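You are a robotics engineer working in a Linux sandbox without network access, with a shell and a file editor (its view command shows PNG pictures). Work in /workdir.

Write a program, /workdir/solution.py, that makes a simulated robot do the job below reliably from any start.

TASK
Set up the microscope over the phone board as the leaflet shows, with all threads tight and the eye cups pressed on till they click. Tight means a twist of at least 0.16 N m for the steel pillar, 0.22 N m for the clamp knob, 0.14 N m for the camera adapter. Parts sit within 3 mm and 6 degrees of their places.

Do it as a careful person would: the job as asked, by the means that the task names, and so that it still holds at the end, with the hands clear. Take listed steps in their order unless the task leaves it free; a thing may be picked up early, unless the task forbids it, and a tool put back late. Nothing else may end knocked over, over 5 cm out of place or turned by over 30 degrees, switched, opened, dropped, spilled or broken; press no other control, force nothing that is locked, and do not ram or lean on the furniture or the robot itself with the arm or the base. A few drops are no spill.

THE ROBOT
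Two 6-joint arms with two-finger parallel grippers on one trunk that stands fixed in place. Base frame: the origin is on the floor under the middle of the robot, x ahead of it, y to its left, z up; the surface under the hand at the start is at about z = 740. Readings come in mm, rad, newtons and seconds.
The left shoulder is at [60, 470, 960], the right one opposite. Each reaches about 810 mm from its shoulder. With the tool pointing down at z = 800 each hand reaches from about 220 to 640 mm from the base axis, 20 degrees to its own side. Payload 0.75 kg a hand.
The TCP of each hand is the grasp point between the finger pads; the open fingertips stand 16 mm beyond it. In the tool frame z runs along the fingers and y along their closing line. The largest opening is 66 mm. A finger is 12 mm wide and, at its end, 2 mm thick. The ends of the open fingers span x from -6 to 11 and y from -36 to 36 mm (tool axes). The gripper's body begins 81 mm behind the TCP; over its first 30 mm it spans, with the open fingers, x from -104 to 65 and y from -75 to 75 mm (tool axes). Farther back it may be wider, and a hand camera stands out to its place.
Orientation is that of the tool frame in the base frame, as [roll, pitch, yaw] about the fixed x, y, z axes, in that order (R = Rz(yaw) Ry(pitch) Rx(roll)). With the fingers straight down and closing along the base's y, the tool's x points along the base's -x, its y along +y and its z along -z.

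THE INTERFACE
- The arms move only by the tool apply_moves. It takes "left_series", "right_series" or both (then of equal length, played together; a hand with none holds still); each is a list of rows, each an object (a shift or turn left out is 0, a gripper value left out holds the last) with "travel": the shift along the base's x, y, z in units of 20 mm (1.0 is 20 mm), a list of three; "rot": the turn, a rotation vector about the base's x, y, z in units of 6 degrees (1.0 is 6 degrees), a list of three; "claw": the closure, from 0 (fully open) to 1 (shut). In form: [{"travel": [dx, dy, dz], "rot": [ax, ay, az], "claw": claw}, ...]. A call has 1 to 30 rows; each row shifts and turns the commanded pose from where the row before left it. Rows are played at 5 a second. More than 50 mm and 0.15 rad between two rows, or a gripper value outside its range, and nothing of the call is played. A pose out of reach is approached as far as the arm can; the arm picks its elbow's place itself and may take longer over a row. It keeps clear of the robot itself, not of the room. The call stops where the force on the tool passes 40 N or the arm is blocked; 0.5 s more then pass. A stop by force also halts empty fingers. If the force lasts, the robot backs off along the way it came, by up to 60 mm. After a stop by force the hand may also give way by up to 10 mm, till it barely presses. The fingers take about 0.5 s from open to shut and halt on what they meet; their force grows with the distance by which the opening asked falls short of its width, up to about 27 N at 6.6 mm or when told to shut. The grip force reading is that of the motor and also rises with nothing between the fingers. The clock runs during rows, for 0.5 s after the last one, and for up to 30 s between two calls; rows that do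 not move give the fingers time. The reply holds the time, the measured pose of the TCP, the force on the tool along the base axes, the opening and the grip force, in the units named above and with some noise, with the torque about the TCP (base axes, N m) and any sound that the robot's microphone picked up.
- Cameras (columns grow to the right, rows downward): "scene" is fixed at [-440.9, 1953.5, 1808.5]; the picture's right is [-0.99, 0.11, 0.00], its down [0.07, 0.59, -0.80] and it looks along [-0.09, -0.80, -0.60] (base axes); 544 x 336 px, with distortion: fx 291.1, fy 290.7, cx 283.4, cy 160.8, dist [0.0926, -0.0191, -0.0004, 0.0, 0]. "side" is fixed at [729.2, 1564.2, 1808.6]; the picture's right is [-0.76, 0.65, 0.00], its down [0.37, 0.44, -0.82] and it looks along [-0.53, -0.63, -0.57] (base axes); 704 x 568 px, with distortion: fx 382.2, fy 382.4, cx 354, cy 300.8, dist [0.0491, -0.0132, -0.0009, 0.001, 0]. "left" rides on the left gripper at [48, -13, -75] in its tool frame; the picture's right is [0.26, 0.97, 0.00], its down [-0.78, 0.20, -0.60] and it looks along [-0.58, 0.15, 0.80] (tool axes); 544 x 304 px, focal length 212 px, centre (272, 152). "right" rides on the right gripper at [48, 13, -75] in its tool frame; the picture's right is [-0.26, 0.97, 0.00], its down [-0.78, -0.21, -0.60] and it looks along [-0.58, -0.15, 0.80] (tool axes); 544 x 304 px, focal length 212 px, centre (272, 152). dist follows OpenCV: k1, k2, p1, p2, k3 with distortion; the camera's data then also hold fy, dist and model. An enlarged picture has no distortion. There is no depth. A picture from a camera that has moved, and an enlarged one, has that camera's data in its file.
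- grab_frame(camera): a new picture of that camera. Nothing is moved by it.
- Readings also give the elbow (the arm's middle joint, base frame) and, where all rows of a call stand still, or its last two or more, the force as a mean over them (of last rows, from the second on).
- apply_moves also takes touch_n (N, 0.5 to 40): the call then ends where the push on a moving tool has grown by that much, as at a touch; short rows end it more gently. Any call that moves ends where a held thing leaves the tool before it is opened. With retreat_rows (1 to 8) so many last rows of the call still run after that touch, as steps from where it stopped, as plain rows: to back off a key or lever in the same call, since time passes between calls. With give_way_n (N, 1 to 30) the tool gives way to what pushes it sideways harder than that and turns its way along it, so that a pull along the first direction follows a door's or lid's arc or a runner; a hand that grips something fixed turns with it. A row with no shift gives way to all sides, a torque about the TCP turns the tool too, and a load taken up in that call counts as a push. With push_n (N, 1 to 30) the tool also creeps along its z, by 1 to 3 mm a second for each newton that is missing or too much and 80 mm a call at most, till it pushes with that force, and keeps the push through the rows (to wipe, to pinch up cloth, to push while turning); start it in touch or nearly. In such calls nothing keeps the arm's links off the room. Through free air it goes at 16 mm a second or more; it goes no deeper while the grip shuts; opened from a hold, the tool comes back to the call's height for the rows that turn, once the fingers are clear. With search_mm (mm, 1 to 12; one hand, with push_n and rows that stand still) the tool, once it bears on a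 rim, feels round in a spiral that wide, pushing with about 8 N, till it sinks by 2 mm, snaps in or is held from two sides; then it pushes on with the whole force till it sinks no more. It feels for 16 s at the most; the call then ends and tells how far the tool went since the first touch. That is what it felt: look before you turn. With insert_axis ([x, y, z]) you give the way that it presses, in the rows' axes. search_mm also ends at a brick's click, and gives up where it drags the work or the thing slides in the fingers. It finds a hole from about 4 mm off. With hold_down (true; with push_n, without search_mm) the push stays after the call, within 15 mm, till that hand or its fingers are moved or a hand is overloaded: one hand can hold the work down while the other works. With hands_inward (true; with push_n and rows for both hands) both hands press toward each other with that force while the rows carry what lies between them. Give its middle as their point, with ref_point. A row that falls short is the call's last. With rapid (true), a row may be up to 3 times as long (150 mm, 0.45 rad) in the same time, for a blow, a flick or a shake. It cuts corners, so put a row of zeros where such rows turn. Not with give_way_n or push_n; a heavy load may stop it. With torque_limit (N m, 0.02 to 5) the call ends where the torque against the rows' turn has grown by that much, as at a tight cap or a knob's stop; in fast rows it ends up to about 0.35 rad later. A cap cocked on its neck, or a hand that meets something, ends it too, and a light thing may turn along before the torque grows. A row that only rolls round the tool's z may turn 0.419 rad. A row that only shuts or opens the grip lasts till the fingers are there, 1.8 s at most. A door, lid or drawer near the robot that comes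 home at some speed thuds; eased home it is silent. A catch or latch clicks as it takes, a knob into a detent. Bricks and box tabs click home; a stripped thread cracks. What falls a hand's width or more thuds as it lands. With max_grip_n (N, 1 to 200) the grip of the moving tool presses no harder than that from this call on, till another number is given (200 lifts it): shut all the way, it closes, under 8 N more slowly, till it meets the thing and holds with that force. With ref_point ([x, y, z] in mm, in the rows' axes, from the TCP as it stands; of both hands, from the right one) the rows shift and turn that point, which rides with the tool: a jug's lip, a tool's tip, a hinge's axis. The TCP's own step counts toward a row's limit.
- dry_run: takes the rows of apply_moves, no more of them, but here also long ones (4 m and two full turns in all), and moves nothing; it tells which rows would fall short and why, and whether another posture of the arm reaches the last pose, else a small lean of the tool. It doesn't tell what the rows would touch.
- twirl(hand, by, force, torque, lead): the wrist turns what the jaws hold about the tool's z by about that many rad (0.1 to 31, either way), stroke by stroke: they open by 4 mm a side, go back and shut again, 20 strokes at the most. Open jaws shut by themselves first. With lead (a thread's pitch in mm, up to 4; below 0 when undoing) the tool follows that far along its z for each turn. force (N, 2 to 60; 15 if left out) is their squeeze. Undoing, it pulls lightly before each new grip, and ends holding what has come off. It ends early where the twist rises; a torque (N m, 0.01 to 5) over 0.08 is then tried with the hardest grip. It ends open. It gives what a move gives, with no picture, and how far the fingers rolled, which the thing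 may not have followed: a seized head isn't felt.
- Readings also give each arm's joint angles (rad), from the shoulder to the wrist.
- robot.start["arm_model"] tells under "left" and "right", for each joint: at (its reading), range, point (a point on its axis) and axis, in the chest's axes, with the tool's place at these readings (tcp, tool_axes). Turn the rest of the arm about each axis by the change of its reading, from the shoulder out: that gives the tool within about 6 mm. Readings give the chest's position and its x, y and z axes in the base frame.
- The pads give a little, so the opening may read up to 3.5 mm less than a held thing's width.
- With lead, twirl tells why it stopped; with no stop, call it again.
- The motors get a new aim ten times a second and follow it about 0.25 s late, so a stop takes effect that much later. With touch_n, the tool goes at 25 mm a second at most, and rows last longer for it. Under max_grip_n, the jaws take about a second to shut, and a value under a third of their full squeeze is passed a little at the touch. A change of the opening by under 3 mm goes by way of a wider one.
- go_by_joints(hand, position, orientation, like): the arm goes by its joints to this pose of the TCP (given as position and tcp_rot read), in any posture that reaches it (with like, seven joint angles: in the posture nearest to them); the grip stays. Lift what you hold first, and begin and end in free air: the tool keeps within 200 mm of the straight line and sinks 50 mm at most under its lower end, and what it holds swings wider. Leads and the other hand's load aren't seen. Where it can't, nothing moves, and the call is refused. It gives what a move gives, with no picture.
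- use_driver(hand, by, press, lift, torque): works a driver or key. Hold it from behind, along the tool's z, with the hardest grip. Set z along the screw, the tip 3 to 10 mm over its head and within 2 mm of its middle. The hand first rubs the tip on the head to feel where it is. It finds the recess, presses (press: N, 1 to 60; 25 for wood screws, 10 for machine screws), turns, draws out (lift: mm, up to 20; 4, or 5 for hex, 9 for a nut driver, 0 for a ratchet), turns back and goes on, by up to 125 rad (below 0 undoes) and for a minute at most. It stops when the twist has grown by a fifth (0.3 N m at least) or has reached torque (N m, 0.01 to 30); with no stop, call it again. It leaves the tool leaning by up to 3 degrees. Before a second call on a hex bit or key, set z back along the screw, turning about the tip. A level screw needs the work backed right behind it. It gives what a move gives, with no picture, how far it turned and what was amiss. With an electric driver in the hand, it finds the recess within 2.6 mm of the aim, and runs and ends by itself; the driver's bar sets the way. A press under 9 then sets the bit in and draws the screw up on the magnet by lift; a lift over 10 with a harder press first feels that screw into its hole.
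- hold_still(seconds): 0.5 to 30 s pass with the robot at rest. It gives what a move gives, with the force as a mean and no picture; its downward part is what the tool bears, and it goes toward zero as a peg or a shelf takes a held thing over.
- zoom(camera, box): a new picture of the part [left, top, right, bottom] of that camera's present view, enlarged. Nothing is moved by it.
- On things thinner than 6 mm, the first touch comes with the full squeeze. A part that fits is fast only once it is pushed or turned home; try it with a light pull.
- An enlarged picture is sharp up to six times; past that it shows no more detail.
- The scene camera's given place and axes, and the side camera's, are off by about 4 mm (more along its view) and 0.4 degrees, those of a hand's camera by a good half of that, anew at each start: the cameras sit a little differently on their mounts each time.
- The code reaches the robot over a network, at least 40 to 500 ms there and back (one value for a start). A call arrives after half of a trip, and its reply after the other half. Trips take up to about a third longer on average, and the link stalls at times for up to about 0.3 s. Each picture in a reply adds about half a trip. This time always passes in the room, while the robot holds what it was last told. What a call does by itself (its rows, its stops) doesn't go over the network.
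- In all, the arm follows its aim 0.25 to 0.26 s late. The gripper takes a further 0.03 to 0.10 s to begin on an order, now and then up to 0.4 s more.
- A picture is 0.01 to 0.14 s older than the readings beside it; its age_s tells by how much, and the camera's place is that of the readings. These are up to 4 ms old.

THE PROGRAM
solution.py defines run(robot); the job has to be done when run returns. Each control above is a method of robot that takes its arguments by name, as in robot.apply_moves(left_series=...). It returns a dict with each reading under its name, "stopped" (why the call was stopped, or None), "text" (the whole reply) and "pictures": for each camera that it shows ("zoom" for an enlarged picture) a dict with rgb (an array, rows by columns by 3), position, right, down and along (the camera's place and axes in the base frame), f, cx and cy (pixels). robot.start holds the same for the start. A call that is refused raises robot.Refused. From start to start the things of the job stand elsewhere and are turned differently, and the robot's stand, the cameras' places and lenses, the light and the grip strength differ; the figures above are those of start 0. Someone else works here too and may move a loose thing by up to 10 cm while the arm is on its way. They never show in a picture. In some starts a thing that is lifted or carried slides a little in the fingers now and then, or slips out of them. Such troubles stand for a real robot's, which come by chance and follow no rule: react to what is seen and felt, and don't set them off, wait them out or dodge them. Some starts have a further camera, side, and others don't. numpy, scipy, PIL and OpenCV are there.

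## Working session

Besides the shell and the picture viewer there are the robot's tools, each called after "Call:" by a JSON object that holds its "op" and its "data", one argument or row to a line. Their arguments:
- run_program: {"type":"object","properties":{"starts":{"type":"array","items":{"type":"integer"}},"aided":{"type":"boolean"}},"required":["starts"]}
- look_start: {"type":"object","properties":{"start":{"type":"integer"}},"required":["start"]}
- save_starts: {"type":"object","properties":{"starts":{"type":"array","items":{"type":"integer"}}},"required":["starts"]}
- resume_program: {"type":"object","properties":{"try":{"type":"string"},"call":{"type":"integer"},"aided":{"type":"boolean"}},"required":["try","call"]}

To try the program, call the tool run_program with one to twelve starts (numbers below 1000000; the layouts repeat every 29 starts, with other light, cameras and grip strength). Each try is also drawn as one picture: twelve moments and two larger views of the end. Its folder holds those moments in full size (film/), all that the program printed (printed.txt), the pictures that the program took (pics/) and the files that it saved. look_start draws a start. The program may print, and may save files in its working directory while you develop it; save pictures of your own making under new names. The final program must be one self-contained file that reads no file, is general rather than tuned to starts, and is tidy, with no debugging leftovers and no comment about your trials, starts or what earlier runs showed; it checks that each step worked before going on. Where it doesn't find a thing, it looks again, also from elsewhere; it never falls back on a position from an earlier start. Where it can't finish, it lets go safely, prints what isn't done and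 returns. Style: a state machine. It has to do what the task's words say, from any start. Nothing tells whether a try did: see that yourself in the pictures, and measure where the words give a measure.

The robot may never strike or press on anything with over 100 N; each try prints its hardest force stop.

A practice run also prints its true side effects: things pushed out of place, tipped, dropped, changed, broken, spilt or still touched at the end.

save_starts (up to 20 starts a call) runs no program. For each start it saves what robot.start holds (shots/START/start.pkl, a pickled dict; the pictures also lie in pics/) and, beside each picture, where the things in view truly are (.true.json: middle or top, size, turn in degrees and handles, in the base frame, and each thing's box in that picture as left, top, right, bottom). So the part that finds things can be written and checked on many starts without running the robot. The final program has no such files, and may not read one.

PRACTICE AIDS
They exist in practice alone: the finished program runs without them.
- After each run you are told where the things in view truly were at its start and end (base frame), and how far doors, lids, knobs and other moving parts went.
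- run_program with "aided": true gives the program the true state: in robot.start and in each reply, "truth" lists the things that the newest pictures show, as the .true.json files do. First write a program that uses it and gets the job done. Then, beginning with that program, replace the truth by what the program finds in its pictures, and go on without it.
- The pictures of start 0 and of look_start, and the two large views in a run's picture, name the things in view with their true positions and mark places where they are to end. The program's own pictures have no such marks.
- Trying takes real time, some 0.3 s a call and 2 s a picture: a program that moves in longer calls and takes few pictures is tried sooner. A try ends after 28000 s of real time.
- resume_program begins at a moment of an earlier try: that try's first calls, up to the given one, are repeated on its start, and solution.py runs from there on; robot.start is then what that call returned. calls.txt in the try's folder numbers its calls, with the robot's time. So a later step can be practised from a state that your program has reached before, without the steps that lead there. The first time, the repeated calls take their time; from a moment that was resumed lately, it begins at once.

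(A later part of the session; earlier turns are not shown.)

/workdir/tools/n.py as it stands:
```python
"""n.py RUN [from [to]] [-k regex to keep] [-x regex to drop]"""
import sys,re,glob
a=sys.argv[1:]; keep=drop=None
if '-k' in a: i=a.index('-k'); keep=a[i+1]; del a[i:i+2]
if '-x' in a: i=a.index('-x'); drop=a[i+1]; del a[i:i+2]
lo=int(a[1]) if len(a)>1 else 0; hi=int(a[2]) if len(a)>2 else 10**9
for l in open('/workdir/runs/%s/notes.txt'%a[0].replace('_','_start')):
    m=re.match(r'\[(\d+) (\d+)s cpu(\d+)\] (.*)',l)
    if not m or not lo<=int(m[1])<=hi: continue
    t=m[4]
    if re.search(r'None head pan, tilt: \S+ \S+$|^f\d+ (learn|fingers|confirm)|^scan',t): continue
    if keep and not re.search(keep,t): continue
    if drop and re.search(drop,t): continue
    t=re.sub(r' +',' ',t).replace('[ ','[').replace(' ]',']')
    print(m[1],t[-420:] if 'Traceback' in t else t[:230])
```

Call:
{"op": "run_program", "data": {
  "starts": [42,44,31,33,38,41,45,48],
  "aided": true
}}

```text
start 42: the program ran to its end; ended at 2244 s after 1320 calls; force stops 0; side effects: none; picture: runs/047_start42/film.png
truly, at the start (base frame, mm): stage mat middle [352.0, 154.0, 745.0], turned 82.0 degrees; phone board middle [376.0, 278.0, 754.0], turned -101.0 degrees; red collar middle [673.0, -97.0, 752.0], turned 99.0 degrees; focus arm middle [557.0, 264.0, 760.0], turned 122.0 degrees; brass washer middle [292.0, 324.0, 742.0], turned -131.0 degrees; microscope head middle [619.0, -254.0, 804.0], turned -23.0 degrees; eyepiece middle [289.0, -13.0, 765.0], turned -113.0 degrees; eyepiece middle [434.0, -328.0, 765.0], turned -163.0 degrees; blue camera middle [463.0, -419.0, 767.0], turned -148.0 degrees; spot lamp middle [351.0, -398.0, 748.0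], turned -63.0 degrees; spot lamp middle [504.0, -497.0, 748.0], turned 43.0 degrees; steel pillar middle [428.0, 133.0, 826.0], turned 103.0 degrees; clamp knob middle [445.0, 382.0, 751.0], turned 57.0 degrees; eye cup middle [355.0, -201.0, 748.0], turned -65.0 degrees; eye cup middle [425.0, -224.0, 748.0], turned 154.0 degrees; camera adapter middle [500.0, -351.0, 757.0], turned 64.0 degrees
truly, at the end (base frame, mm): stage mat middle [503.0, -66.0, 763.0], turned 89.0 degrees; phone board middle [503.0, -65.0, 768.0], turned -91.0 degrees; red collar middle [592.0, -67.0, 865.0], turned 144.0 degrees; focus arm middle [540.0, -66.0, 898.0], turned -91.0 degrees; brass washer middle [593.0, -67.0, 920.0], turned 120.0 degrees; microscope head middle [491.0, -65.0, 915.0], turned -89.0 degrees; eyepiece middle [458.0, -34.0, 973.0], turned -151.0 degrees; eyepiece middle [458.0, -96.0, 973.0], turned -159.0 degrees; blue camera middle [515.0, -65.0, 1003.0], turned -177.0 degrees; spot lamp middle [502.0, -127.0, 798.0], turned 89.0 degrees; spot lamp middle [503.0, -4.0, 798.0], turned -90.0 degrees; steel pillar middle [593.0, -67.0, 845.0], turned 119.0 degrees; clamp knob middle [592.0, -67.0, 934.0], turned -141.0 degrees; eye cup middle [442.0, -35.0, 995.0], turned -119.0 degrees; eye cup middle [443.0, -96.0, 995.0], turned -30.0 degrees; camera adapter middle [515.0, -65.0, 979.0], turned -101.0 degrees
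In the state 'take': the fingers did not close on the part.
In the state 'take': the fingers did not close on the part.
In the state 'take': the fingers did not close on the part.

start 44: the program ran to its end; ended at 2271 s after 1295 calls; force stops 0; side effects: none; picture: runs/047_start44/film.png
truly, at the start (base frame, mm): stage mat middle [340.0, 365.0, 745.0], turned 157.0 degrees; phone board middle [327.0, 248.0, 754.0], turned -89.0 degrees; red collar middle [447.0, 380.0, 752.0], turned 69.0 degrees; focus arm middle [536.0, 146.0, 760.0], turned -165.0 degrees; brass washer middle [638.0, 59.0, 742.0], turned 103.0 degrees; microscope head middle [586.0, -235.0, 804.0], turned -172.0 degrees; eyepiece middle [373.0, -224.0, 765.0], turned 42.0 degrees; eyepiece middle [290.0, -1.0, 765.0], turned -157.0 degrees; blue camera middle [483.0, -419.0, 767.0], turned -36.0 degrees; spot lamp middle [460.0, -525.0, 748.0], turned -167.0 degrees; spot lamp middle [603.0, -339.0, 748.0], turned 0.0 degrees; steel pillar middle [656.0, 185.0, 826.0], turned 30.0 degrees; clamp knob middle [556.0, 363.0, 751.0], turned 129.0 degrees; eye cup middle [367.0, 143.0, 748.0], turned -69.0 degrees; eye cup middle [370.0, -142.0, 748.0], turned 169.0 degrees; camera adapter middle [477.0, -216.0, 757.0], turned 166.0 degrees
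truly, at the end (base frame, mm): stage mat middle [503.0, -66.0, 763.0], turned 89.0 degrees; phone board middle [503.0, -66.0, 768.0], turned -91.0 degrees; red collar middle [593.0, -67.0, 865.0], turned -7.0 degrees; focus arm middle [541.0, -67.0, 898.0], turned -90.0 degrees; brass washer middle [594.0, -67.0, 920.0], turned 12.0 degrees; microscope head middle [492.0, -67.0, 914.0], turned -91.0 degrees; eyepiece middle [459.0, -97.0, 973.0], turned -26.0 degrees; eyepiece middle [459.0, -36.0, 973.0], turned -10.0 degrees; blue camera middle [516.0, -67.0, 1003.0], turned 83.0 degrees; spot lamp middle [504.0, -5.0, 798.0], turned -90.0 degrees; spot lamp middle [503.0, -127.0, 798.0], turned 91.0 degrees; steel pillar middle [593.0, -67.0, 845.0], turned -103.0 degrees; clamp knob middle [593.0, -67.0, 934.0], turned 164.0 degrees; eye cup middle [444.0, -35.0, 995.0], turned -13.0 degrees; eye cup middle [443.0, -97.0, 995.0], turned 81.0 degrees; camera adapter middle [516.0, -67.0, 979.0], turned 166.0 degrees

start 31: the program ran to its end; ended at 2494 s after 1559 calls; force stops 0; side effects: none; picture: runs/047_start31/film.png
truly, at the start (base frame, mm): stage mat middle [412.0, 347.0, 745.0], turned -148.0 degrees; phone board middle [374.0, 188.0, 754.0], turned -89.0 degrees; red collar middle [577.0, 69.0, 752.0], turned 41.0 degrees; focus arm middle [598.0, 213.0, 760.0], turned 125.0 degrees; brass washer middle [480.0, -283.0, 742.0], turned 161.0 degrees; microscope head middle [618.0, -241.0, 804.0], turned -177.0 degrees; eyepiece middle [415.0, -432.0, 765.0], turned -14.0 degrees; eyepiece middle [302.0, -70.0, 765.0], turned -54.0 degrees; blue camera middle [361.0, -343.0, 767.0], turned -112.0 degrees; spot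 lamp middle [268.0, -239.0, 748.0], turned -168.0 degrees; spot lamp middle [601.0, -482.0, 748.0], turned -91.0 degrees; steel pillar middle [403.0, 68.0, 826.0], turned 153.0 degrees; clamp knob middle [632.0, 379.0, 751.0], turned 57.0 degrees; eye cup middle [693.0, -390.0, 748.0], turned 69.0 degrees; eye cup middle [414.0, -216.0, 748.0], turned -20.0 degrees; camera adapter middle [463.0, -491.0, 757.0], turned 67.0 degrees
truly, at the end (base frame, mm): stage mat middle [503.0, -65.0, 763.0], turned 90.0 degrees; phone board middle [502.0, -65.0, 768.0], turned -92.0 degrees; red collar middle [593.0, -66.0, 865.0], turned 176.0 degrees; focus arm middle [541.0, -65.0, 898.0], turned -91.0 degrees; brass washer middle [594.0, -66.0, 920.0], turned -166.0 degrees; microscope head middle [491.0, -64.0, 914.0], turned -90.0 degrees; eyepiece middle [458.0, -96.0, 972.0], turned 16.0 degrees; eyepiece middle [458.0, -34.0, 972.0], turned 26.0 degrees; blue camera middle [515.0, -64.0, 1003.0], turned -7.0 degrees; spot lamp middle [503.0, -127.0, 798.0], turned 91.0 degrees; spot lamp middle [503.0, -4.0, 798.0], turned -90.0 degrees; steel pillar middle [593.0, -66.0, 845.0], turned -148.0 degrees; clamp knob middle [593.0, -66.0, 934.0], turned -39.0 degrees; eye cup middle [443.0, -34.0, 995.0], turned 174.0 degrees; eye cup middle [443.0, -96.0, 995.0], turned 156.0 degrees; camera adapter middle [515.0, -64.0, 979.0], turned -69.0 degrees
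In the state 'put': the spot lamp does not go in.
In the state 'put': the spot lamp does not go in.
In the state 'hover': the focus arm sits badly in the hand.

start 33: the program ran to its end; ended at 393 s after 214 calls; force stops 0; side effects: none; picture: runs/047_start33/film.png
truly, at the start (base frame, mm): stage mat middle [463.0, 408.0, 745.0], turned -106.0 degrees; phone board middle [339.0, 138.0, 754.0], turned -85.0 degrees; red collar middle [477.0, 70.0, 752.0], turned -71.0 degrees; focus arm middle [579.0, 198.0, 760.0], turned -9.0 degrees; brass washer middle [344.0, 273.0, 742.0], turned 18.0 degrees; microscope head middle [641.0, -230.0, 804.0], turned -21.0 degrees; eyepiece middle [324.0, -454.0, 765.0], turned 3.0 degrees; eyepiece middle [322.0, -254.0, 765.0], turned 67.0 degrees; blue camera middle [667.0, -469.0, 767.0], turned -96.0 degrees; spot lamp middle [699.0, -376.0, 748.0], turned 180.0 degrees; spot lamp middle [626.0, -365.0, 748.0], turned -120.0 degrees; steel pillar middle [607.0, 78.0, 826.0], turned -147.0 degrees; clamp knob middle [550.0, 362.0, 751.0], turned -27.0 degrees; eye cup middle [514.0, -259.0, 748.0], turned 68.0 degrees; eye cup middle [361.0, -372.0, 748.0], turned -153.0 degrees; camera adapter middle [496.0, -495.0, 757.0], turned -144.0 degrees
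truly, at the end (base frame, mm): stage mat middle [502.0, -65.0, 763.0], turned -90.0 degrees; phone board middle [339.0, 138.0, 754.0], turned -85.0 degrees; red collar middle [477.0, 70.0, 752.0], turned -71.0 degrees; focus arm middle [579.0, 198.0, 760.0], turned -9.0 degrees; brass washer middle [344.0, 273.0, 742.0], turned 18.0 degrees; microscope head middle [641.0, -230.0, 804.0], turned -21.0 degrees; eyepiece middle [324.0, -454.0, 765.0], turned 3.0 degrees; eyepiece middle [322.0, -254.0, 765.0], turned 67.0 degrees; blue camera middle [667.0, -469.0, 767.0], turned -96.0 degrees; spot lamp middle [699.0, -376.0, 748.0], turned 180.0 degrees; spot lamp middle [626.0, -365.0, 748.0], turned -120.0 degrees; steel pillar middle [607.0, 78.0, 826.0], turned -147.0 degrees; clamp knob middle [550.0, 362.0, 751.0], turned -27.0 degrees; eye cup middle [514.0, -259.0, 748.0], turned 68.0 degrees; eye cup middle [361.0, -372.0, 748.0], turned -153.0 degrees; camera adapter middle [496.0, -495.0, 757.0], turned -144.0 degrees
In the state 'shove': the phone board could not be gripped and was pushed aside.
In the state 'plan': the phone board can neither be gripped nor pushed.
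In the state 'plan': the phone board can neither be gripped nor pushed.
In the state 'plan': the phone board can neither be gripped nor pushed.
In the state 'shove': the phone board could not be gripped and was pushed aside.
In the state 'plan': the phone board can neither be gripped nor pushed.
In the state 'plan': the phone board can neither be gripped nor pushed.
In the state 'plan': the phone board can neither be gripped nor pushed.

start 38: the program ran to its end; ended at 2414 s after 1313 calls; force stops 0; side effects: none; picture: runs/047_start38/film.png
truly, at the start (base frame, mm): stage mat middle [433.0, 326.0, 745.0], turned 103.0 degrees; phone board middle [293.0, 270.0, 754.0], turned -72.0 degrees; red collar middle [425.0, 175.0, 752.0], turned -176.0 degrees; focus arm middle [329.0, 74.0, 760.0], turned 161.0 degrees; microscope head middle [438.0, -308.0, 804.0], turned -5.0 degrees; eyepiece middle [247.0, -284.0, 765.0], turned -82.0 degrees; eyepiece middle [343.0, -411.0, 765.0], turned -22.0 degrees; blue camera middle [338.0, -263.0, 767.0], turned -22.0 degrees; spot lamp middle [709.0, -436.0, 748.0], turned 52.0 degrees; spot lamp middle [618.0, -514.0, 748.0], turned 91.0 degrees; steel pillar middle [626.0, 179.0, 826.0], turned 104.0 degrees; clamp knob middle [493.0, 181.0, 751.0], turned -163.0 degrees; eye cup middle [282.0, -177.0, 748.0], turned 107.0 degrees; eye cup middle [358.0, -505.0, 748.0], turned -89.0 degrees; camera adapter middle [407.0, -432.0, 757.0], turned 68.0 degrees; microscope base middle [468.0, -115.0, 757.0], turned -90.0 degrees
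truly, at the end (base frame, mm): stage mat middle [454.0, -116.0, 763.0], turned -91.0 degrees; phone board middle [453.0, -115.0, 768.0], turned -92.0 degrees; red collar middle [543.0, -117.0, 865.0], turned 134.0 degrees; focus arm middle [491.0, -116.0, 898.0], turned -91.0 degrees; brass washer middle [543.0, -118.0, 920.0], turned 48.0 degrees; microscope head middle [441.0, -116.0, 915.0], turned -91.0 degrees; eyepiece middle [408.0, -84.0, 973.0], turned -98.0 degrees; eyepiece middle [408.0, -146.0, 973.0], turned 43.0 degrees; blue camera middle [465.0, -116.0, 1003.0], turned -113.0 degrees; spot lamp middle [452.0, -178.0, 798.0], turned 91.0 degrees; spot lamp middle [454.0, -55.0, 798.0], turned -91.0 degrees; steel pillar middle [543.0, -117.0, 845.0], turned 36.0 degrees; clamp knob middle [543.0, -117.0, 934.0], turned -89.0 degrees; eye cup middle [392.0, -146.0, 995.0], turned -127.0 degrees; eye cup middle [393.0, -84.0, 995.0], turned 132.0 degrees; camera adapter middle [465.0, -116.0, 979.0], turned 82.0 degrees
In the state 'hover': the right arm was stopped: stopped in row 11 (right hand): the held thing left the tool; the commanded pose is now the measured one.
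In the state 'hover': the phone board slipped out.
In the state 'take': the steel pillar slipped out.
In the state 'take': the steel pillar slipped out.

start 41: the program ran to its end; ended at 2643 s after 1369 calls; force stops 0; side effects: none; picture: runs/047_start41/film.png
truly, at the start (base frame, mm): stage mat middle [352.0, 155.0, 745.0], turned -85.0 degrees; phone board middle [314.0, 289.0, 754.0], turned -87.0 degrees; red collar middle [569.0, 329.0, 752.0], turned -156.0 degrees; focus arm middle [493.0, 237.0, 760.0], turned 89.0 degrees; brass washer middle [450.0, 70.0, 742.0], turned 17.0 degrees; microscope head middle [540.0, -250.0, 804.0], turned -168.0 degrees; eyepiece middle [368.0, -349.0, 765.0], turned 0.0 degrees; eyepiece middle [371.0, 22.0, 765.0], turned 91.0 degrees; blue camera middle [381.0, -489.0, 767.0], turned -100.0 degrees; spot lamp middle [290.0, -456.0, 748.0], turned 29.0 degrees; spot lamp middle [450.0, -355.0, 748.0], turned -41.0 degrees; steel pillar middle [623.0, 79.0, 826.0], turned -149.0 degrees; clamp knob middle [623.0, 149.0, 751.0], turned 64.0 degrees; eye cup middle [366.0, -158.0, 748.0], turned -91.0 degrees; eye cup middle [343.0, -102.0, 748.0], turned 72.0 degrees; camera adapter middle [412.0, -267.0, 757.0], turned -129.0 degrees
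truly, at the end (base frame, mm): stage mat middle [504.0, -65.0, 763.0], turned -90.0 degrees; phone board middle [504.0, -65.0, 768.0], turned -91.0 degrees; red collar middle [593.0, -66.0, 865.0], turned -82.0 degrees; focus arm middle [541.0, -65.0, 898.0], turned -91.0 degrees; brass washer middle [593.0, -66.0, 920.0], turned 30.0 degrees; microscope head middle [492.0, -65.0, 914.0], turned -90.0 degrees; eyepiece middle [459.0, -96.0, 973.0], turned 120.0 degrees; eyepiece middle [459.0, -34.0, 973.0], turned 80.0 degrees; blue camera middle [515.0, -65.0, 1003.0], turned 35.0 degrees; spot lamp middle [504.0, -4.0, 798.0], turned -90.0 degrees; spot lamp middle [503.0, -127.0, 798.0], turned 91.0 degrees; steel pillar middle [593.0, -66.0, 845.0], turned 61.0 degrees; clamp knob middle [593.0, -66.0, 934.0], turned -167.0 degrees; eye cup middle [443.0, -96.0, 995.0], turned 175.0 degrees; eye cup middle [443.0, -34.0, 995.0], turned -133.0 degrees; camera adapter middle [515.0, -65.0, 979.0], turned -1.0 degrees
In the state 'hover': the right arm was stopped: stopped in row 9 (right hand): the held thing left the tool; the commanded pose is now the measured one.
In the state 'take': the spot lamp slipped out.
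In the state 'hover': the focus arm sits badly in the hand.
In the state 'take': the eyepiece is not where it was.

start 45: the program ran to its end; ended at 1771 s after 1073 calls; force stops 0; side effects: none; picture: runs/047_start45/film.png
truly, at the start (base frame, mm): stage mat middle [269.0, 44.0, 745.0], turned -13.0 degrees; phone board middle [276.0, 255.0, 754.0], turned -121.0 degrees; red collar middle [684.0, 226.0, 752.0], turned -157.0 degrees; focus arm middle [427.0, 251.0, 760.0], turned -50.0 degrees; brass washer middle [274.0, -30.0, 742.0], turned -99.0 degrees; microscope head middle [535.0, -228.0, 804.0], turned -90.0 degrees; eyepiece middle [614.0, -245.0, 765.0], turned 134.0 degrees; eyepiece middle [267.0, -126.0, 765.0], turned 109.0 degrees; blue camera middle [420.0, -521.0, 767.0], turned -105.0 degrees; spot lamp middle [372.0, -311.0, 748.0], turned 44.0 degrees; spot lamp middle [540.0, -441.0, 751.0], turned -41.0 degrees; steel pillar middle [288.0, 139.0, 826.0], turned -50.0 degrees; clamp knob middle [361.0, 73.0, 751.0], turned 2.0 degrees; eye cup middle [619.0, -329.0, 748.0], turned 49.0 degrees; eye cup middle [409.0, -217.0, 748.0], turned 169.0 degrees; camera adapter middle [307.0, -213.0, 757.0], turned -129.0 degrees
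truly, at the end (base frame, mm): stage mat middle [453.0, -65.0, 763.0], turned -90.0 degrees; phone board middle [453.0, -65.0, 768.0], turned -91.0 degrees; red collar middle [543.0, -66.0, 865.0], turned 157.0 degrees; focus arm middle [491.0, -65.0, 898.0], turned -91.0 degrees; brass washer middle [543.0, -66.0, 920.0], turned 121.0 degrees; microscope head middle [441.0, -65.0, 915.0], turned -90.0 degrees; eyepiece middle [408.0, -34.0, 973.0], turned -102.0 degrees; eyepiece middle [408.0, -96.0, 973.0], turned -141.0 degrees; blue camera middle [465.0, -65.0, 1003.0], turned 15.0 degrees; spot lamp middle [454.0, -4.0, 798.0], turned -90.0 degrees; spot lamp middle [453.0, -127.0, 798.0], turned 89.0 degrees; steel pillar middle [543.0, -66.0, 845.0], turned -19.0 degrees; clamp knob middle [543.0, -66.0, 934.0], turned -4.0 degrees; eye cup middle [393.0, -34.0, 995.0], turned 120.0 degrees; eye cup middle [393.0, -96.0, 995.0], turned -68.0 degrees; camera adapter middle [465.0, -65.0, 979.0], turned -129.0 degrees

start 48: the program ran to its end; ended at 2035 s after 1269 calls; force stops 0; side effects: none; picture: runs/047_start48/film.png
truly, at the start (base frame, mm): stage mat middle [447.0, 177.0, 745.0], turned -86.0 degrees; phone board middle [331.0, 304.0, 754.0], turned -97.0 degrees; red collar middle [332.0, 64.0, 752.0], turned 135.0 degrees; focus arm middle [636.0, 183.0, 760.0], turned -168.0 degrees; brass washer middle [330.0, -215.0, 742.0], turned -30.0 degrees; microscope head middle [488.0, -266.0, 804.0], turned 86.0 degrees; eyepiece middle [402.0, -318.0, 765.0], turned -174.0 degrees; eyepiece middle [364.0, -93.0, 765.0], turned 132.0 degrees; blue camera middle [395.0, -387.0, 767.0], turned 115.0 degrees; spot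 lamp middle [653.0, -411.0, 748.0], turned 37.0 degrees; spot lamp middle [455.0, -473.0, 748.0], turned -83.0 degrees; steel pillar middle [571.0, 412.0, 826.0], turned -33.0 degrees; clamp knob middle [368.0, 176.0, 751.0], turned -170.0 degrees; eye cup middle [331.0, -292.0, 748.0], turned -69.0 degrees; eye cup middle [414.0, 57.0, 748.0], turned -179.0 degrees; camera adapter middle [305.0, -428.0, 757.0], turned 132.0 degrees
truly, at the end (base frame, mm): stage mat middle [502.0, -66.0, 763.0], turned 90.0 degrees; phone board middle [502.0, -66.0, 768.0], turned -92.0 degrees; red collar middle [592.0, -67.0, 865.0], turned 73.0 degrees; focus arm middle [540.0, -66.0, 898.0], turned -91.0 degrees; microscope head middle [490.0, -65.0, 914.0], turned -90.0 degrees; eyepiece middle [457.0, -34.0, 973.0], turned -62.0 degrees; eyepiece middle [457.0, -96.0, 973.0], turned -22.0 degrees; blue camera middle [513.0, -65.0, 1003.0], turned 69.0 degrees; spot lamp middle [502.0, -127.0, 798.0], turned 89.0 degrees; spot lamp middle [503.0, -5.0, 798.0], turned -92.0 degrees; steel pillar middle [592.0, -67.0, 845.0], turned -136.0 degrees; clamp knob middle [592.0, -67.0, 934.0], turned 115.0 degrees; eye cup middle [442.0, -34.0, 995.0], turned 108.0 degrees; eye cup middle [441.0, -96.0, 995.0], turned -103.0 degrees; camera adapter middle [514.0, -66.0, 979.0], turned -35.0 degrees; parts board middle [331.0, 304.0, 746.0], turned -97.0 degrees
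In the state 'put': something is in the left hand's way.
In the state 'screw': the fingers did not close on the part.
```

```bash
cd /workdir && python3 tools/n.py 047_33 -x 'shove (left|right)|^.*STATE' | cut -c1-230 | tail -60; python3 tools/verdict.py '047_*' | cut -c1-200
```

```text
178 suspect False [702.37 462.52 742.26] [-0. -0.02 -1.] 848.37 0.24 739.41 True
178 SUSPECTS [(array([617.07, 454.96, 754.41]), np.float64(0.51)), (array([668.46, 456.46, 750.82]), np.float64(0.42)), (array([702.37, 462.52, 742.26]), np.float64(0.24))] [([339.0, 138.0, 754.0], -85.0, 0, [752.0, 757.0])]
189 suspect False [617.48 451.53 754.21] [0. 0. -1.] 554.79 0.49 751.88 True
189 suspect True [616.99 459.93 749.45] [0.78 0.11 0.62] 2355.48 0.46 736.09 True
189 suspect True [617.68 459.17 751.02] [0.83 -0.1 0.54] 2090.19 0.48 737.00 True
189 suspect True [617.35 459.32 749.46] [0.81 -0.01 0.59] 2340.77 0.50 738.37 True
189 suspect True [620.43 463.89 751.16] [-0.97 0.13 -0.19] 0 0.78 735.12 True
189 suspect True [620.18 454.42 752.8] [0.97 -0.17 0.17] 1934.81 0.55 735.37 True
189 suspect True [633.64 453.21 747.06] [0.01 0.09 1.] 1612.63 0.31 742.27 True
189 suspect True [616.6 452.86 749.03] [-0.22 0.03 0.98] 1796.96 0.37 743.56 True
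189 suspect True [617.33 455.32 748.05] [0.29 0.01 0.96] 1378.59 0.33 742.30 True
189 suspect True [637.05 453.24 745.57] [-0.06 0.14 0.99] 2084.20 0.30 738.89 True
189 suspect False [614.71 453.11 742.39] [0. 0. 1.] 2134.31 0.30 740.07 True
189 suspect False [636.53 452.34 742.75] [-0. -0. 1.] 1983.96 0.30 740.41 True
189 suspect False [632.81 451.39 753.95] [-0. -0. 1.] 1998.43 0.30 751.61 True
189 suspect False [616.09 451.72 754.11] [-0. -0. 1.] 1486.65 0.29 751.77 True
189 suspect True [627.21 452.78 749.92] [-0.07 -0.08 -0.99] 895.45 0.44 745.12 True
189 suspect True [621.58 463.61 754.75] [0.96 0.16 -0.23] 0 0.81 738.19 True
189 suspect True [619.1 459.06 759.63] [-0.99 -0.1 -0.] 0 0.58 743.87 True
189 suspect True [620.59 453.8 752.93] [-0.99 0.13 0.09] 2057.86 0.75 736.42 True
189 IDENTIFIED [(array([620.59, 453.8 , 752.93]), array([-0.99, 0.13, 0.09]), np.float64(0.75))] [([339.0, 138.0, 754.0], -85.0, 0, [752.0, 757.0])]
189 TROUBLE plan the phone board can neither be gripped nor pushed
189 TROUBLE plan the phone board can neither be gripped nor pushed
189 TROUBLE plan the phone board can neither be gripped nor pushed
195 pushed [-10.15 0.42 -0.25] [-23.8 0.2 14.1]
196 TROUBLE shove the phone board could not be gripped and was pushed aside
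202 suspect False [682.21 459.45 742.25] [-0. -0. 1.] 12.48 0.63 739.95 True
202 suspect True [672.65 461.94 754.8] [-0.02 -0.02 1.] 5.00 0.64 751.80 True
202 suspect True [691.77 462.45 758.15] [0.07 -0.29 0.95] 4.16 0.59 747.35 True
202 suspect False [674.41 461.91 754.25] [-0. 0. 1.] 0 0.64 751.94 True
202 suspect False [682.21 459.45 742.25] [-0. 0. -1.] 0 0.00 739.95 True
202 suspect False [682.21 459.45 742.25] [0. -0. -1.] 0 0.00 739.95 True
202 suspect False [682.21 459.45 742.25] [0. 0. 1.] 0 0.00 739.95 True
202 SUSPECTS [(array([682.21, 459.45, 742.25]), np.float64(0.63))] [([339.0, 138.0, 754.0], -85.0, 0, [752.0, 757.0])]
212 suspect False [682.54 464.91 741.82] [0.01 0. 1.] 0 0.39 739.45 True
212 suspect True [684.28 464.72 742.53] [-0.85 0.12 -0.51] 754.20 0.67 728.46 False
212 suspect True [684.1 457.19 741.57] [-0.48 -0.37 0.8] 934.03 0.40 724.28 False
212 suspect True [688.38 462.63 744.57] [0.91 0.11 0.39] 1267.32 0.42 729.48 False
212 suspect True [680.75 462.62 745.17] [0.86 -0.15 0.49] 1212.43 0.61 729.66 False
212 suspect True [679.74 461.95 746.59] [-0.92 -0.16 -0.36] 1201.75 0.78 730.53 False
212 suspect True [658.54 456.44 755.84] [-0.42 -0. 0.91] 1827.41 0.44 749.00 True
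212 suspect False [654.74 458.28 753.98] [-0. -0. 1.] 581.25 0.46 751.62 True
212 suspect True [648.04 466.66 740.65] [0.21 -0.51 0.83] 464.59 0.14 722.51 False
212 suspect True [656.23 459.19 751.91] [0.01 -0.01 1.] 838.61 0.39 749.32 True
212 suspect False [652.36 459.56 743.12] [0. -0. 1.] 579.79 0.25 740.79 True
212 suspect True [658.88 452.65 753.8] [0.23 -0. -0.97] 520.66 0.50 749.43 True
212 suspect False [650.5 458.28 753.99] [0. -0. 1.] 277.07 0.44 751.64 True
212 suspect False [650.66 463.47 742.81] [-0. 0. 1.] 120.22 0.42 740.48 True
212 suspect True [656.78 453.27 752.45] [-0.16 0.08 -0.98] 620.79 0.49 747.59 True
212 suspect True [658.63 455.39 755.57] [-0.43 0.01 -0.9] 489.40 0.59 749.50 True
212 suspect True [658.68 458.21 754.76] [0.4 -0.01 -0.92] 613.32 0.65 748.73 True
212 suspect True [658.8 458.99 755.49] [0.39 0.01 0.92] 1160.46 0.47 748.66 True
212 suspect True [646.44 458.51 752.02] [0.07 0.17 0.98] 104.08 0.46 744.45 True
212 suspect True [646.69 461.1 750.45] [0.25 -0.11 -0.96] 0 0.77 743.25 True
212 suspect True [646.69 461.09 750.47] [-0.25 0.11 -0.96] 0 0.77 743.73 True
212 suspect True [642.24 459.33 751.53] [0.02 -0.04 1.] 344.60 0.38 748.02 True
212 IDENTIFIED [(array([658.68, 458.21, 754.76]), array([0.4 , -0.01, -0.92]), np.float64(0.65)), (array([642.24, 459.33, 751.53]), array([0.02, -0.04, 1.]), np.float64(0.38))] [([339.0, 138.0, 754.0], -85.0, 0, [752.0, 757.0])]
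212 TROUBLE plan the phone board can neither be gripped nor pushed
212 TROUBLE plan the phone board can neither be gripped nor pushed
212 TROUBLE plan the phone board can neither be gripped nor pushed
047_start31 base yaw -1 | 
047_start33 base yaw 54 | BAD ge mat [-51.7, -70.5, 0.0] -54 (call -0) | BAD  board [-214.7, 132.5, -14.3] -49 (call -0) | t lamp:NONE | t lamp:NONE | BAD pillar [0.0, 0.0, -18.6] 0 (call -0) | BAD co
047_start38 base yaw -1 | 
047_start41 base yaw -1 | 
047_start42 base yaw -1 | 
047_start44 base yaw -1 | 
047_start45 base yaw -1 | 
047_start48 base yaw -1 | 
```

View /workdir/runs/047_start33/film.png

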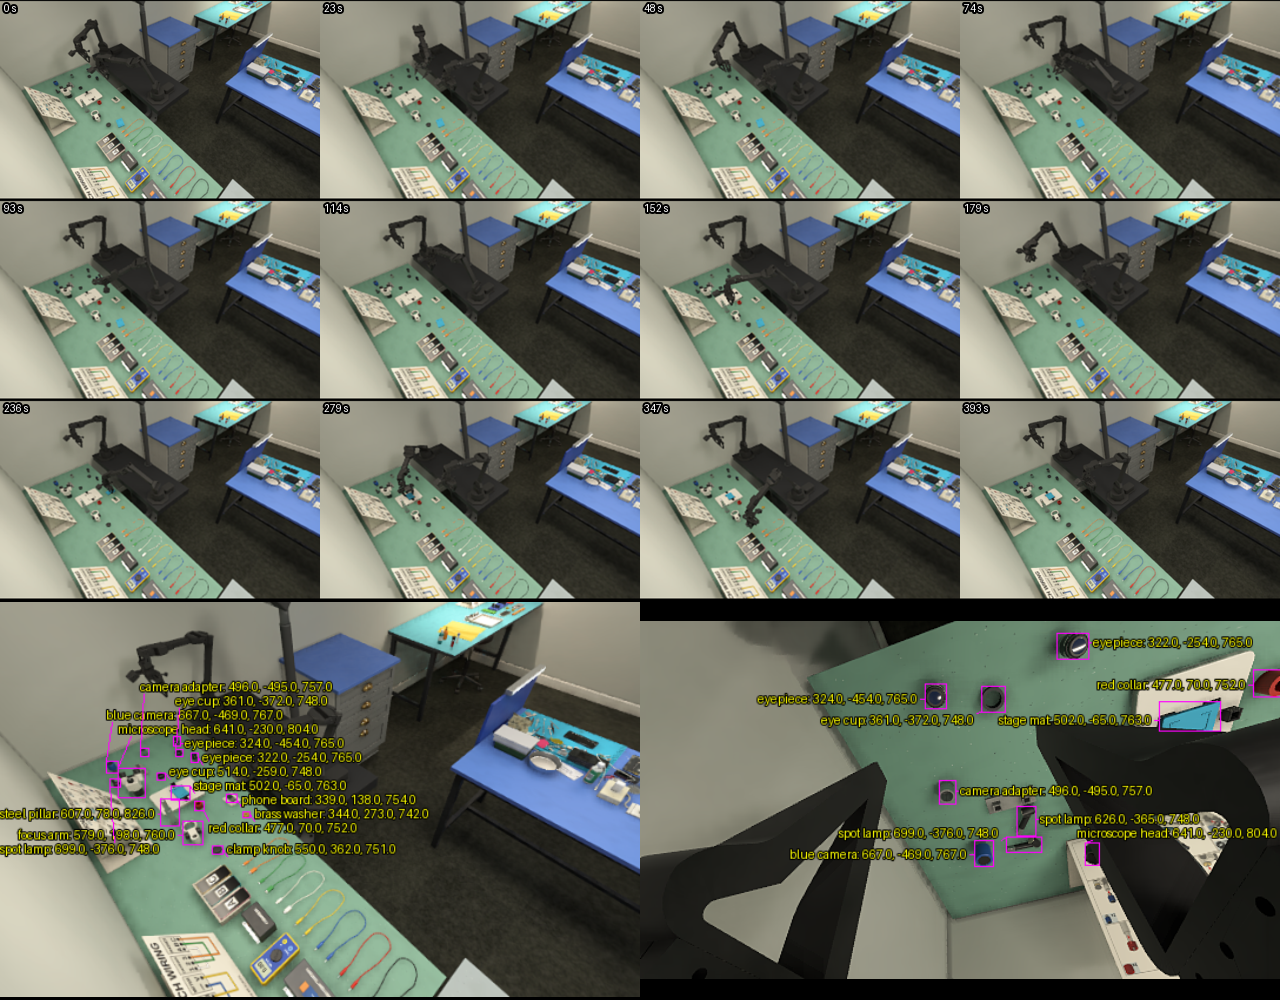

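```bash
cd /workdir && python3 tools/n.py 047_33 0 170 -x 'shove (left|right)|^.*STATE|suspect ' | cut -c1-200 | sed -n 1,200p | grep -vE "calib|learn|fingers" | head -90; ls runs/047_start33 | grep -E "survey|state" | head -30
```

```text
30 right [-0.54 -0.04 -0.05 3.5 0.65 0.98] [0.68 -0.34 2.62 0.82 1.72 -2.71] [-0.04 0.03 0.11] [512.39 -58.29] 0.61
58 left [-0.54 -0.04 -0.01 0.52 -1.69 3.36] [-1.04 1.77 1.23 -0.06 -0.69 -6.69] [-0.17 0. 0.22] [518.74 -65.94] -0.11
104 found leaflet [735.77 -108.68 740.] 15222.78 0.80
104 found microscope head [646.87 -222.28 741.38] 13227.98 0.77
104 found focus arm [589.49 248.91 740.8] 5435.39 0.88
104 found steel pillar [610.1 76.58 739.82] 1887.68 0.72
104 found lamp holder [568.8 -381.57 741.37] 15113.03 0.79
104 found stage mat [466.52 408.5 739.28] 6293.03 0.85
104 found spot lamp [664.08 -381.62 746.41] 3126.94 0.75
104 found eye cup [516.56 -260.34 740.16] 2790.76 0.89
104 found clamp knob [553.42 362.84 740.06] 2282.44 0.87
104 found spot lamp [704.85 -417.25 747.03] 1962.03 0.77
104 found blue camera [669.35 -471.36 740.2] 1941.01 0.90
104 found eyepiece [322.22 -455.04 740.67] 1361.19 0.80
104 found red collar [480.1 69.77 739.87] 875.67 0.90
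104 found camera adapter [496.48 -496.6 740.37] 794.81 0.84
104 found eye cup [361.34 -373.88 739.59] 702.13 0.67
104 found eyepiece [322.24 -253.39 740.71] 490.82 0.77
104 found brass washer [347.87 275.47 739.84] 262.84 0.83
104 found phone board [609.68 455.81 751.13] 617.36 0.55
104 blocks [[-200, -828, 1200, -625], [312, 104, 372, 182], [582, 458, 732, 518], [738, 110, 828, 164]]
104 plan stage mat left tilt 0 hold 3 total 15.74 pick 2.66 put 2.32 stop 4 [318. 2. 740.]
109 f045 table stage mat 0.93 [-1.13 0.55 1.35 -0.22 -0.09 0.04]
113 crept 1.84 [-0.78 -0.37 -0.51] 1.09 [-4.2 1.3 2.]
115 close 54.90 56 33.40
116 lifted lag [0.7 3.21 -2.45 -0.58 -0.76 0.49] [1.4 -1.3 -2.5]
117 f046 hand stage mat 1 0 0.90 [-0.1 -0.48 0.46 0. -0.07 0.08] open 54.90
117 sights [0 0 0 0 0 0 0 0 0 0 0 0 0]
120 f047 hand stage mat 1 0 0.89 [-0.06 0.19 -0.14 -0.19 0.03 0.18] open 54.90
125 f048 table stage mat 0.92 [0.19 -0.08 -0.34 0.06 0.05 -0.12]
125 plan stage mat right tilt 12 hold 4 total 5.55 pick 2.51 put 2.81 stop 0 [503.74 -65.91 758.]
130 f049 table stage mat 0.91 [1.68 -1.1 0.2 -0.15 -0.11 -0.23]
133 crept 1.34 [-0.9 -0.32 -0.06] 1.08 [-1.6 -5.1 1.2]
135 close 54.60 56 32.80
136 lifted lag [0.19 -0.8 -0.32 -0.6 -2.24 -6.11] [1.1 0.6 -2.7]
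137 f050 hand stage mat 1 0 0.89 [0.06 0.21 0.47 -0.08 -0.2 -0.62] open 54.60
137 sights [86.26 82.96 112.37 122.53 105.05 0. 116.49 0. 0. 0. 82.6 0. 0.]
140 f051 hand stage mat 1 0 0.83 [0. -0.16 -0.02 -0.03 -0.09 0.04] open 54.60
140 f052 stand base 0.89 0.89 of 87 arm [0. -0.33 0.11 -0.05 0.01 -0.04] play [0. -0.01 0.01 -0.01 0. -0.] swivel []
147 try 0 [0. 0.] [1.32 0.36 4.82]
149 f053 hand stage mat 1 0 0.86 [-0.03 -0.03 0.05 -0.07 0.03 0.] open 54.60
149 f054 stand base 0.85 0.85 of 84 arm [0.14 -0.21 0.37 -0.04 0.01 -0.08] play [0.01 -0.01 0.02 -0.01 0.01 -0.] swivel []
149  lay [0.9 0.38 2.2] 0.80 [-3.4 -2.1 3.1]
152 f055 hand stage mat 1 0 0.87 [0.06 0.04 -0.12 -0.03 -0.01 -0.05] open 54.60
152 f056 stand base 0.88 0.88 of 83 arm [-0.17 0.12 0.55 0.01 -0.01 0.04] play [-0.01 0. 0.03 0. -0. 0.] swivel []
155 try 1 [-0. 0.] [-0.94 0.59 4.58]
157 f057 hand stage mat 1 0 0.83 [-0.04 -0.15 0.14 0.04 -0.06 0.04] open 54.60
157 f058 stand base 0.81 0.81 of 93 arm [-0.05 -0.04 0.48 -0.09 -0.04 -0.1] play [-0. 0. 0.03 -0.02 -0.01 -0.] swivel []
157  lay [-0.39 -0.79 0.73] 0.85 [-6.5 -4.5 3.7]
160 f059 stand stage mat 0.87 0.90 of 119 arm [-0.08 -0.1 0.91 -0.11 -0.03 -0.02] play [-0.46 -0.31 0.06 -0.1 0.12 0.05] swivel []
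160 CHECK stage mat [-0.46 -0.31 0.06 -0.1 0.12 0.05] [([502.0, -65.0, 763.0], -90.0, 0, [758.0, 767.0])]
state_0000_find_base.pkl
state_0007_calibrate.pkl
state_0058_survey.pkl
state_0104_clear.pkl
state_0104_plan.pkl
state_0104_take.pkl
state_0117_hover.pkl
state_0120_put.pkl
state_0122_release.pkl
state_0125_plan.pkl
state_0125_take.pkl
state_0137_hover.pkl
state_0140_put.pkl
state_0157_release.pkl
state_0159_check.pkl
state_0160_plan.pkl
state_0160_shove.pkl
state_0173_recover.pkl
state_0174_seek.pkl
state_0189_clear.pkl
state_0189_plan.pkl
state_0189_shove.pkl
state_0196_recover.pkl
state_0197_seek.pkl
state_0212_clear.pkl
state_0212_finish.pkl
state_0212_give_up.pkl
state_0212_plan.pkl
survey0104.pkl
survey0178.pkl
```

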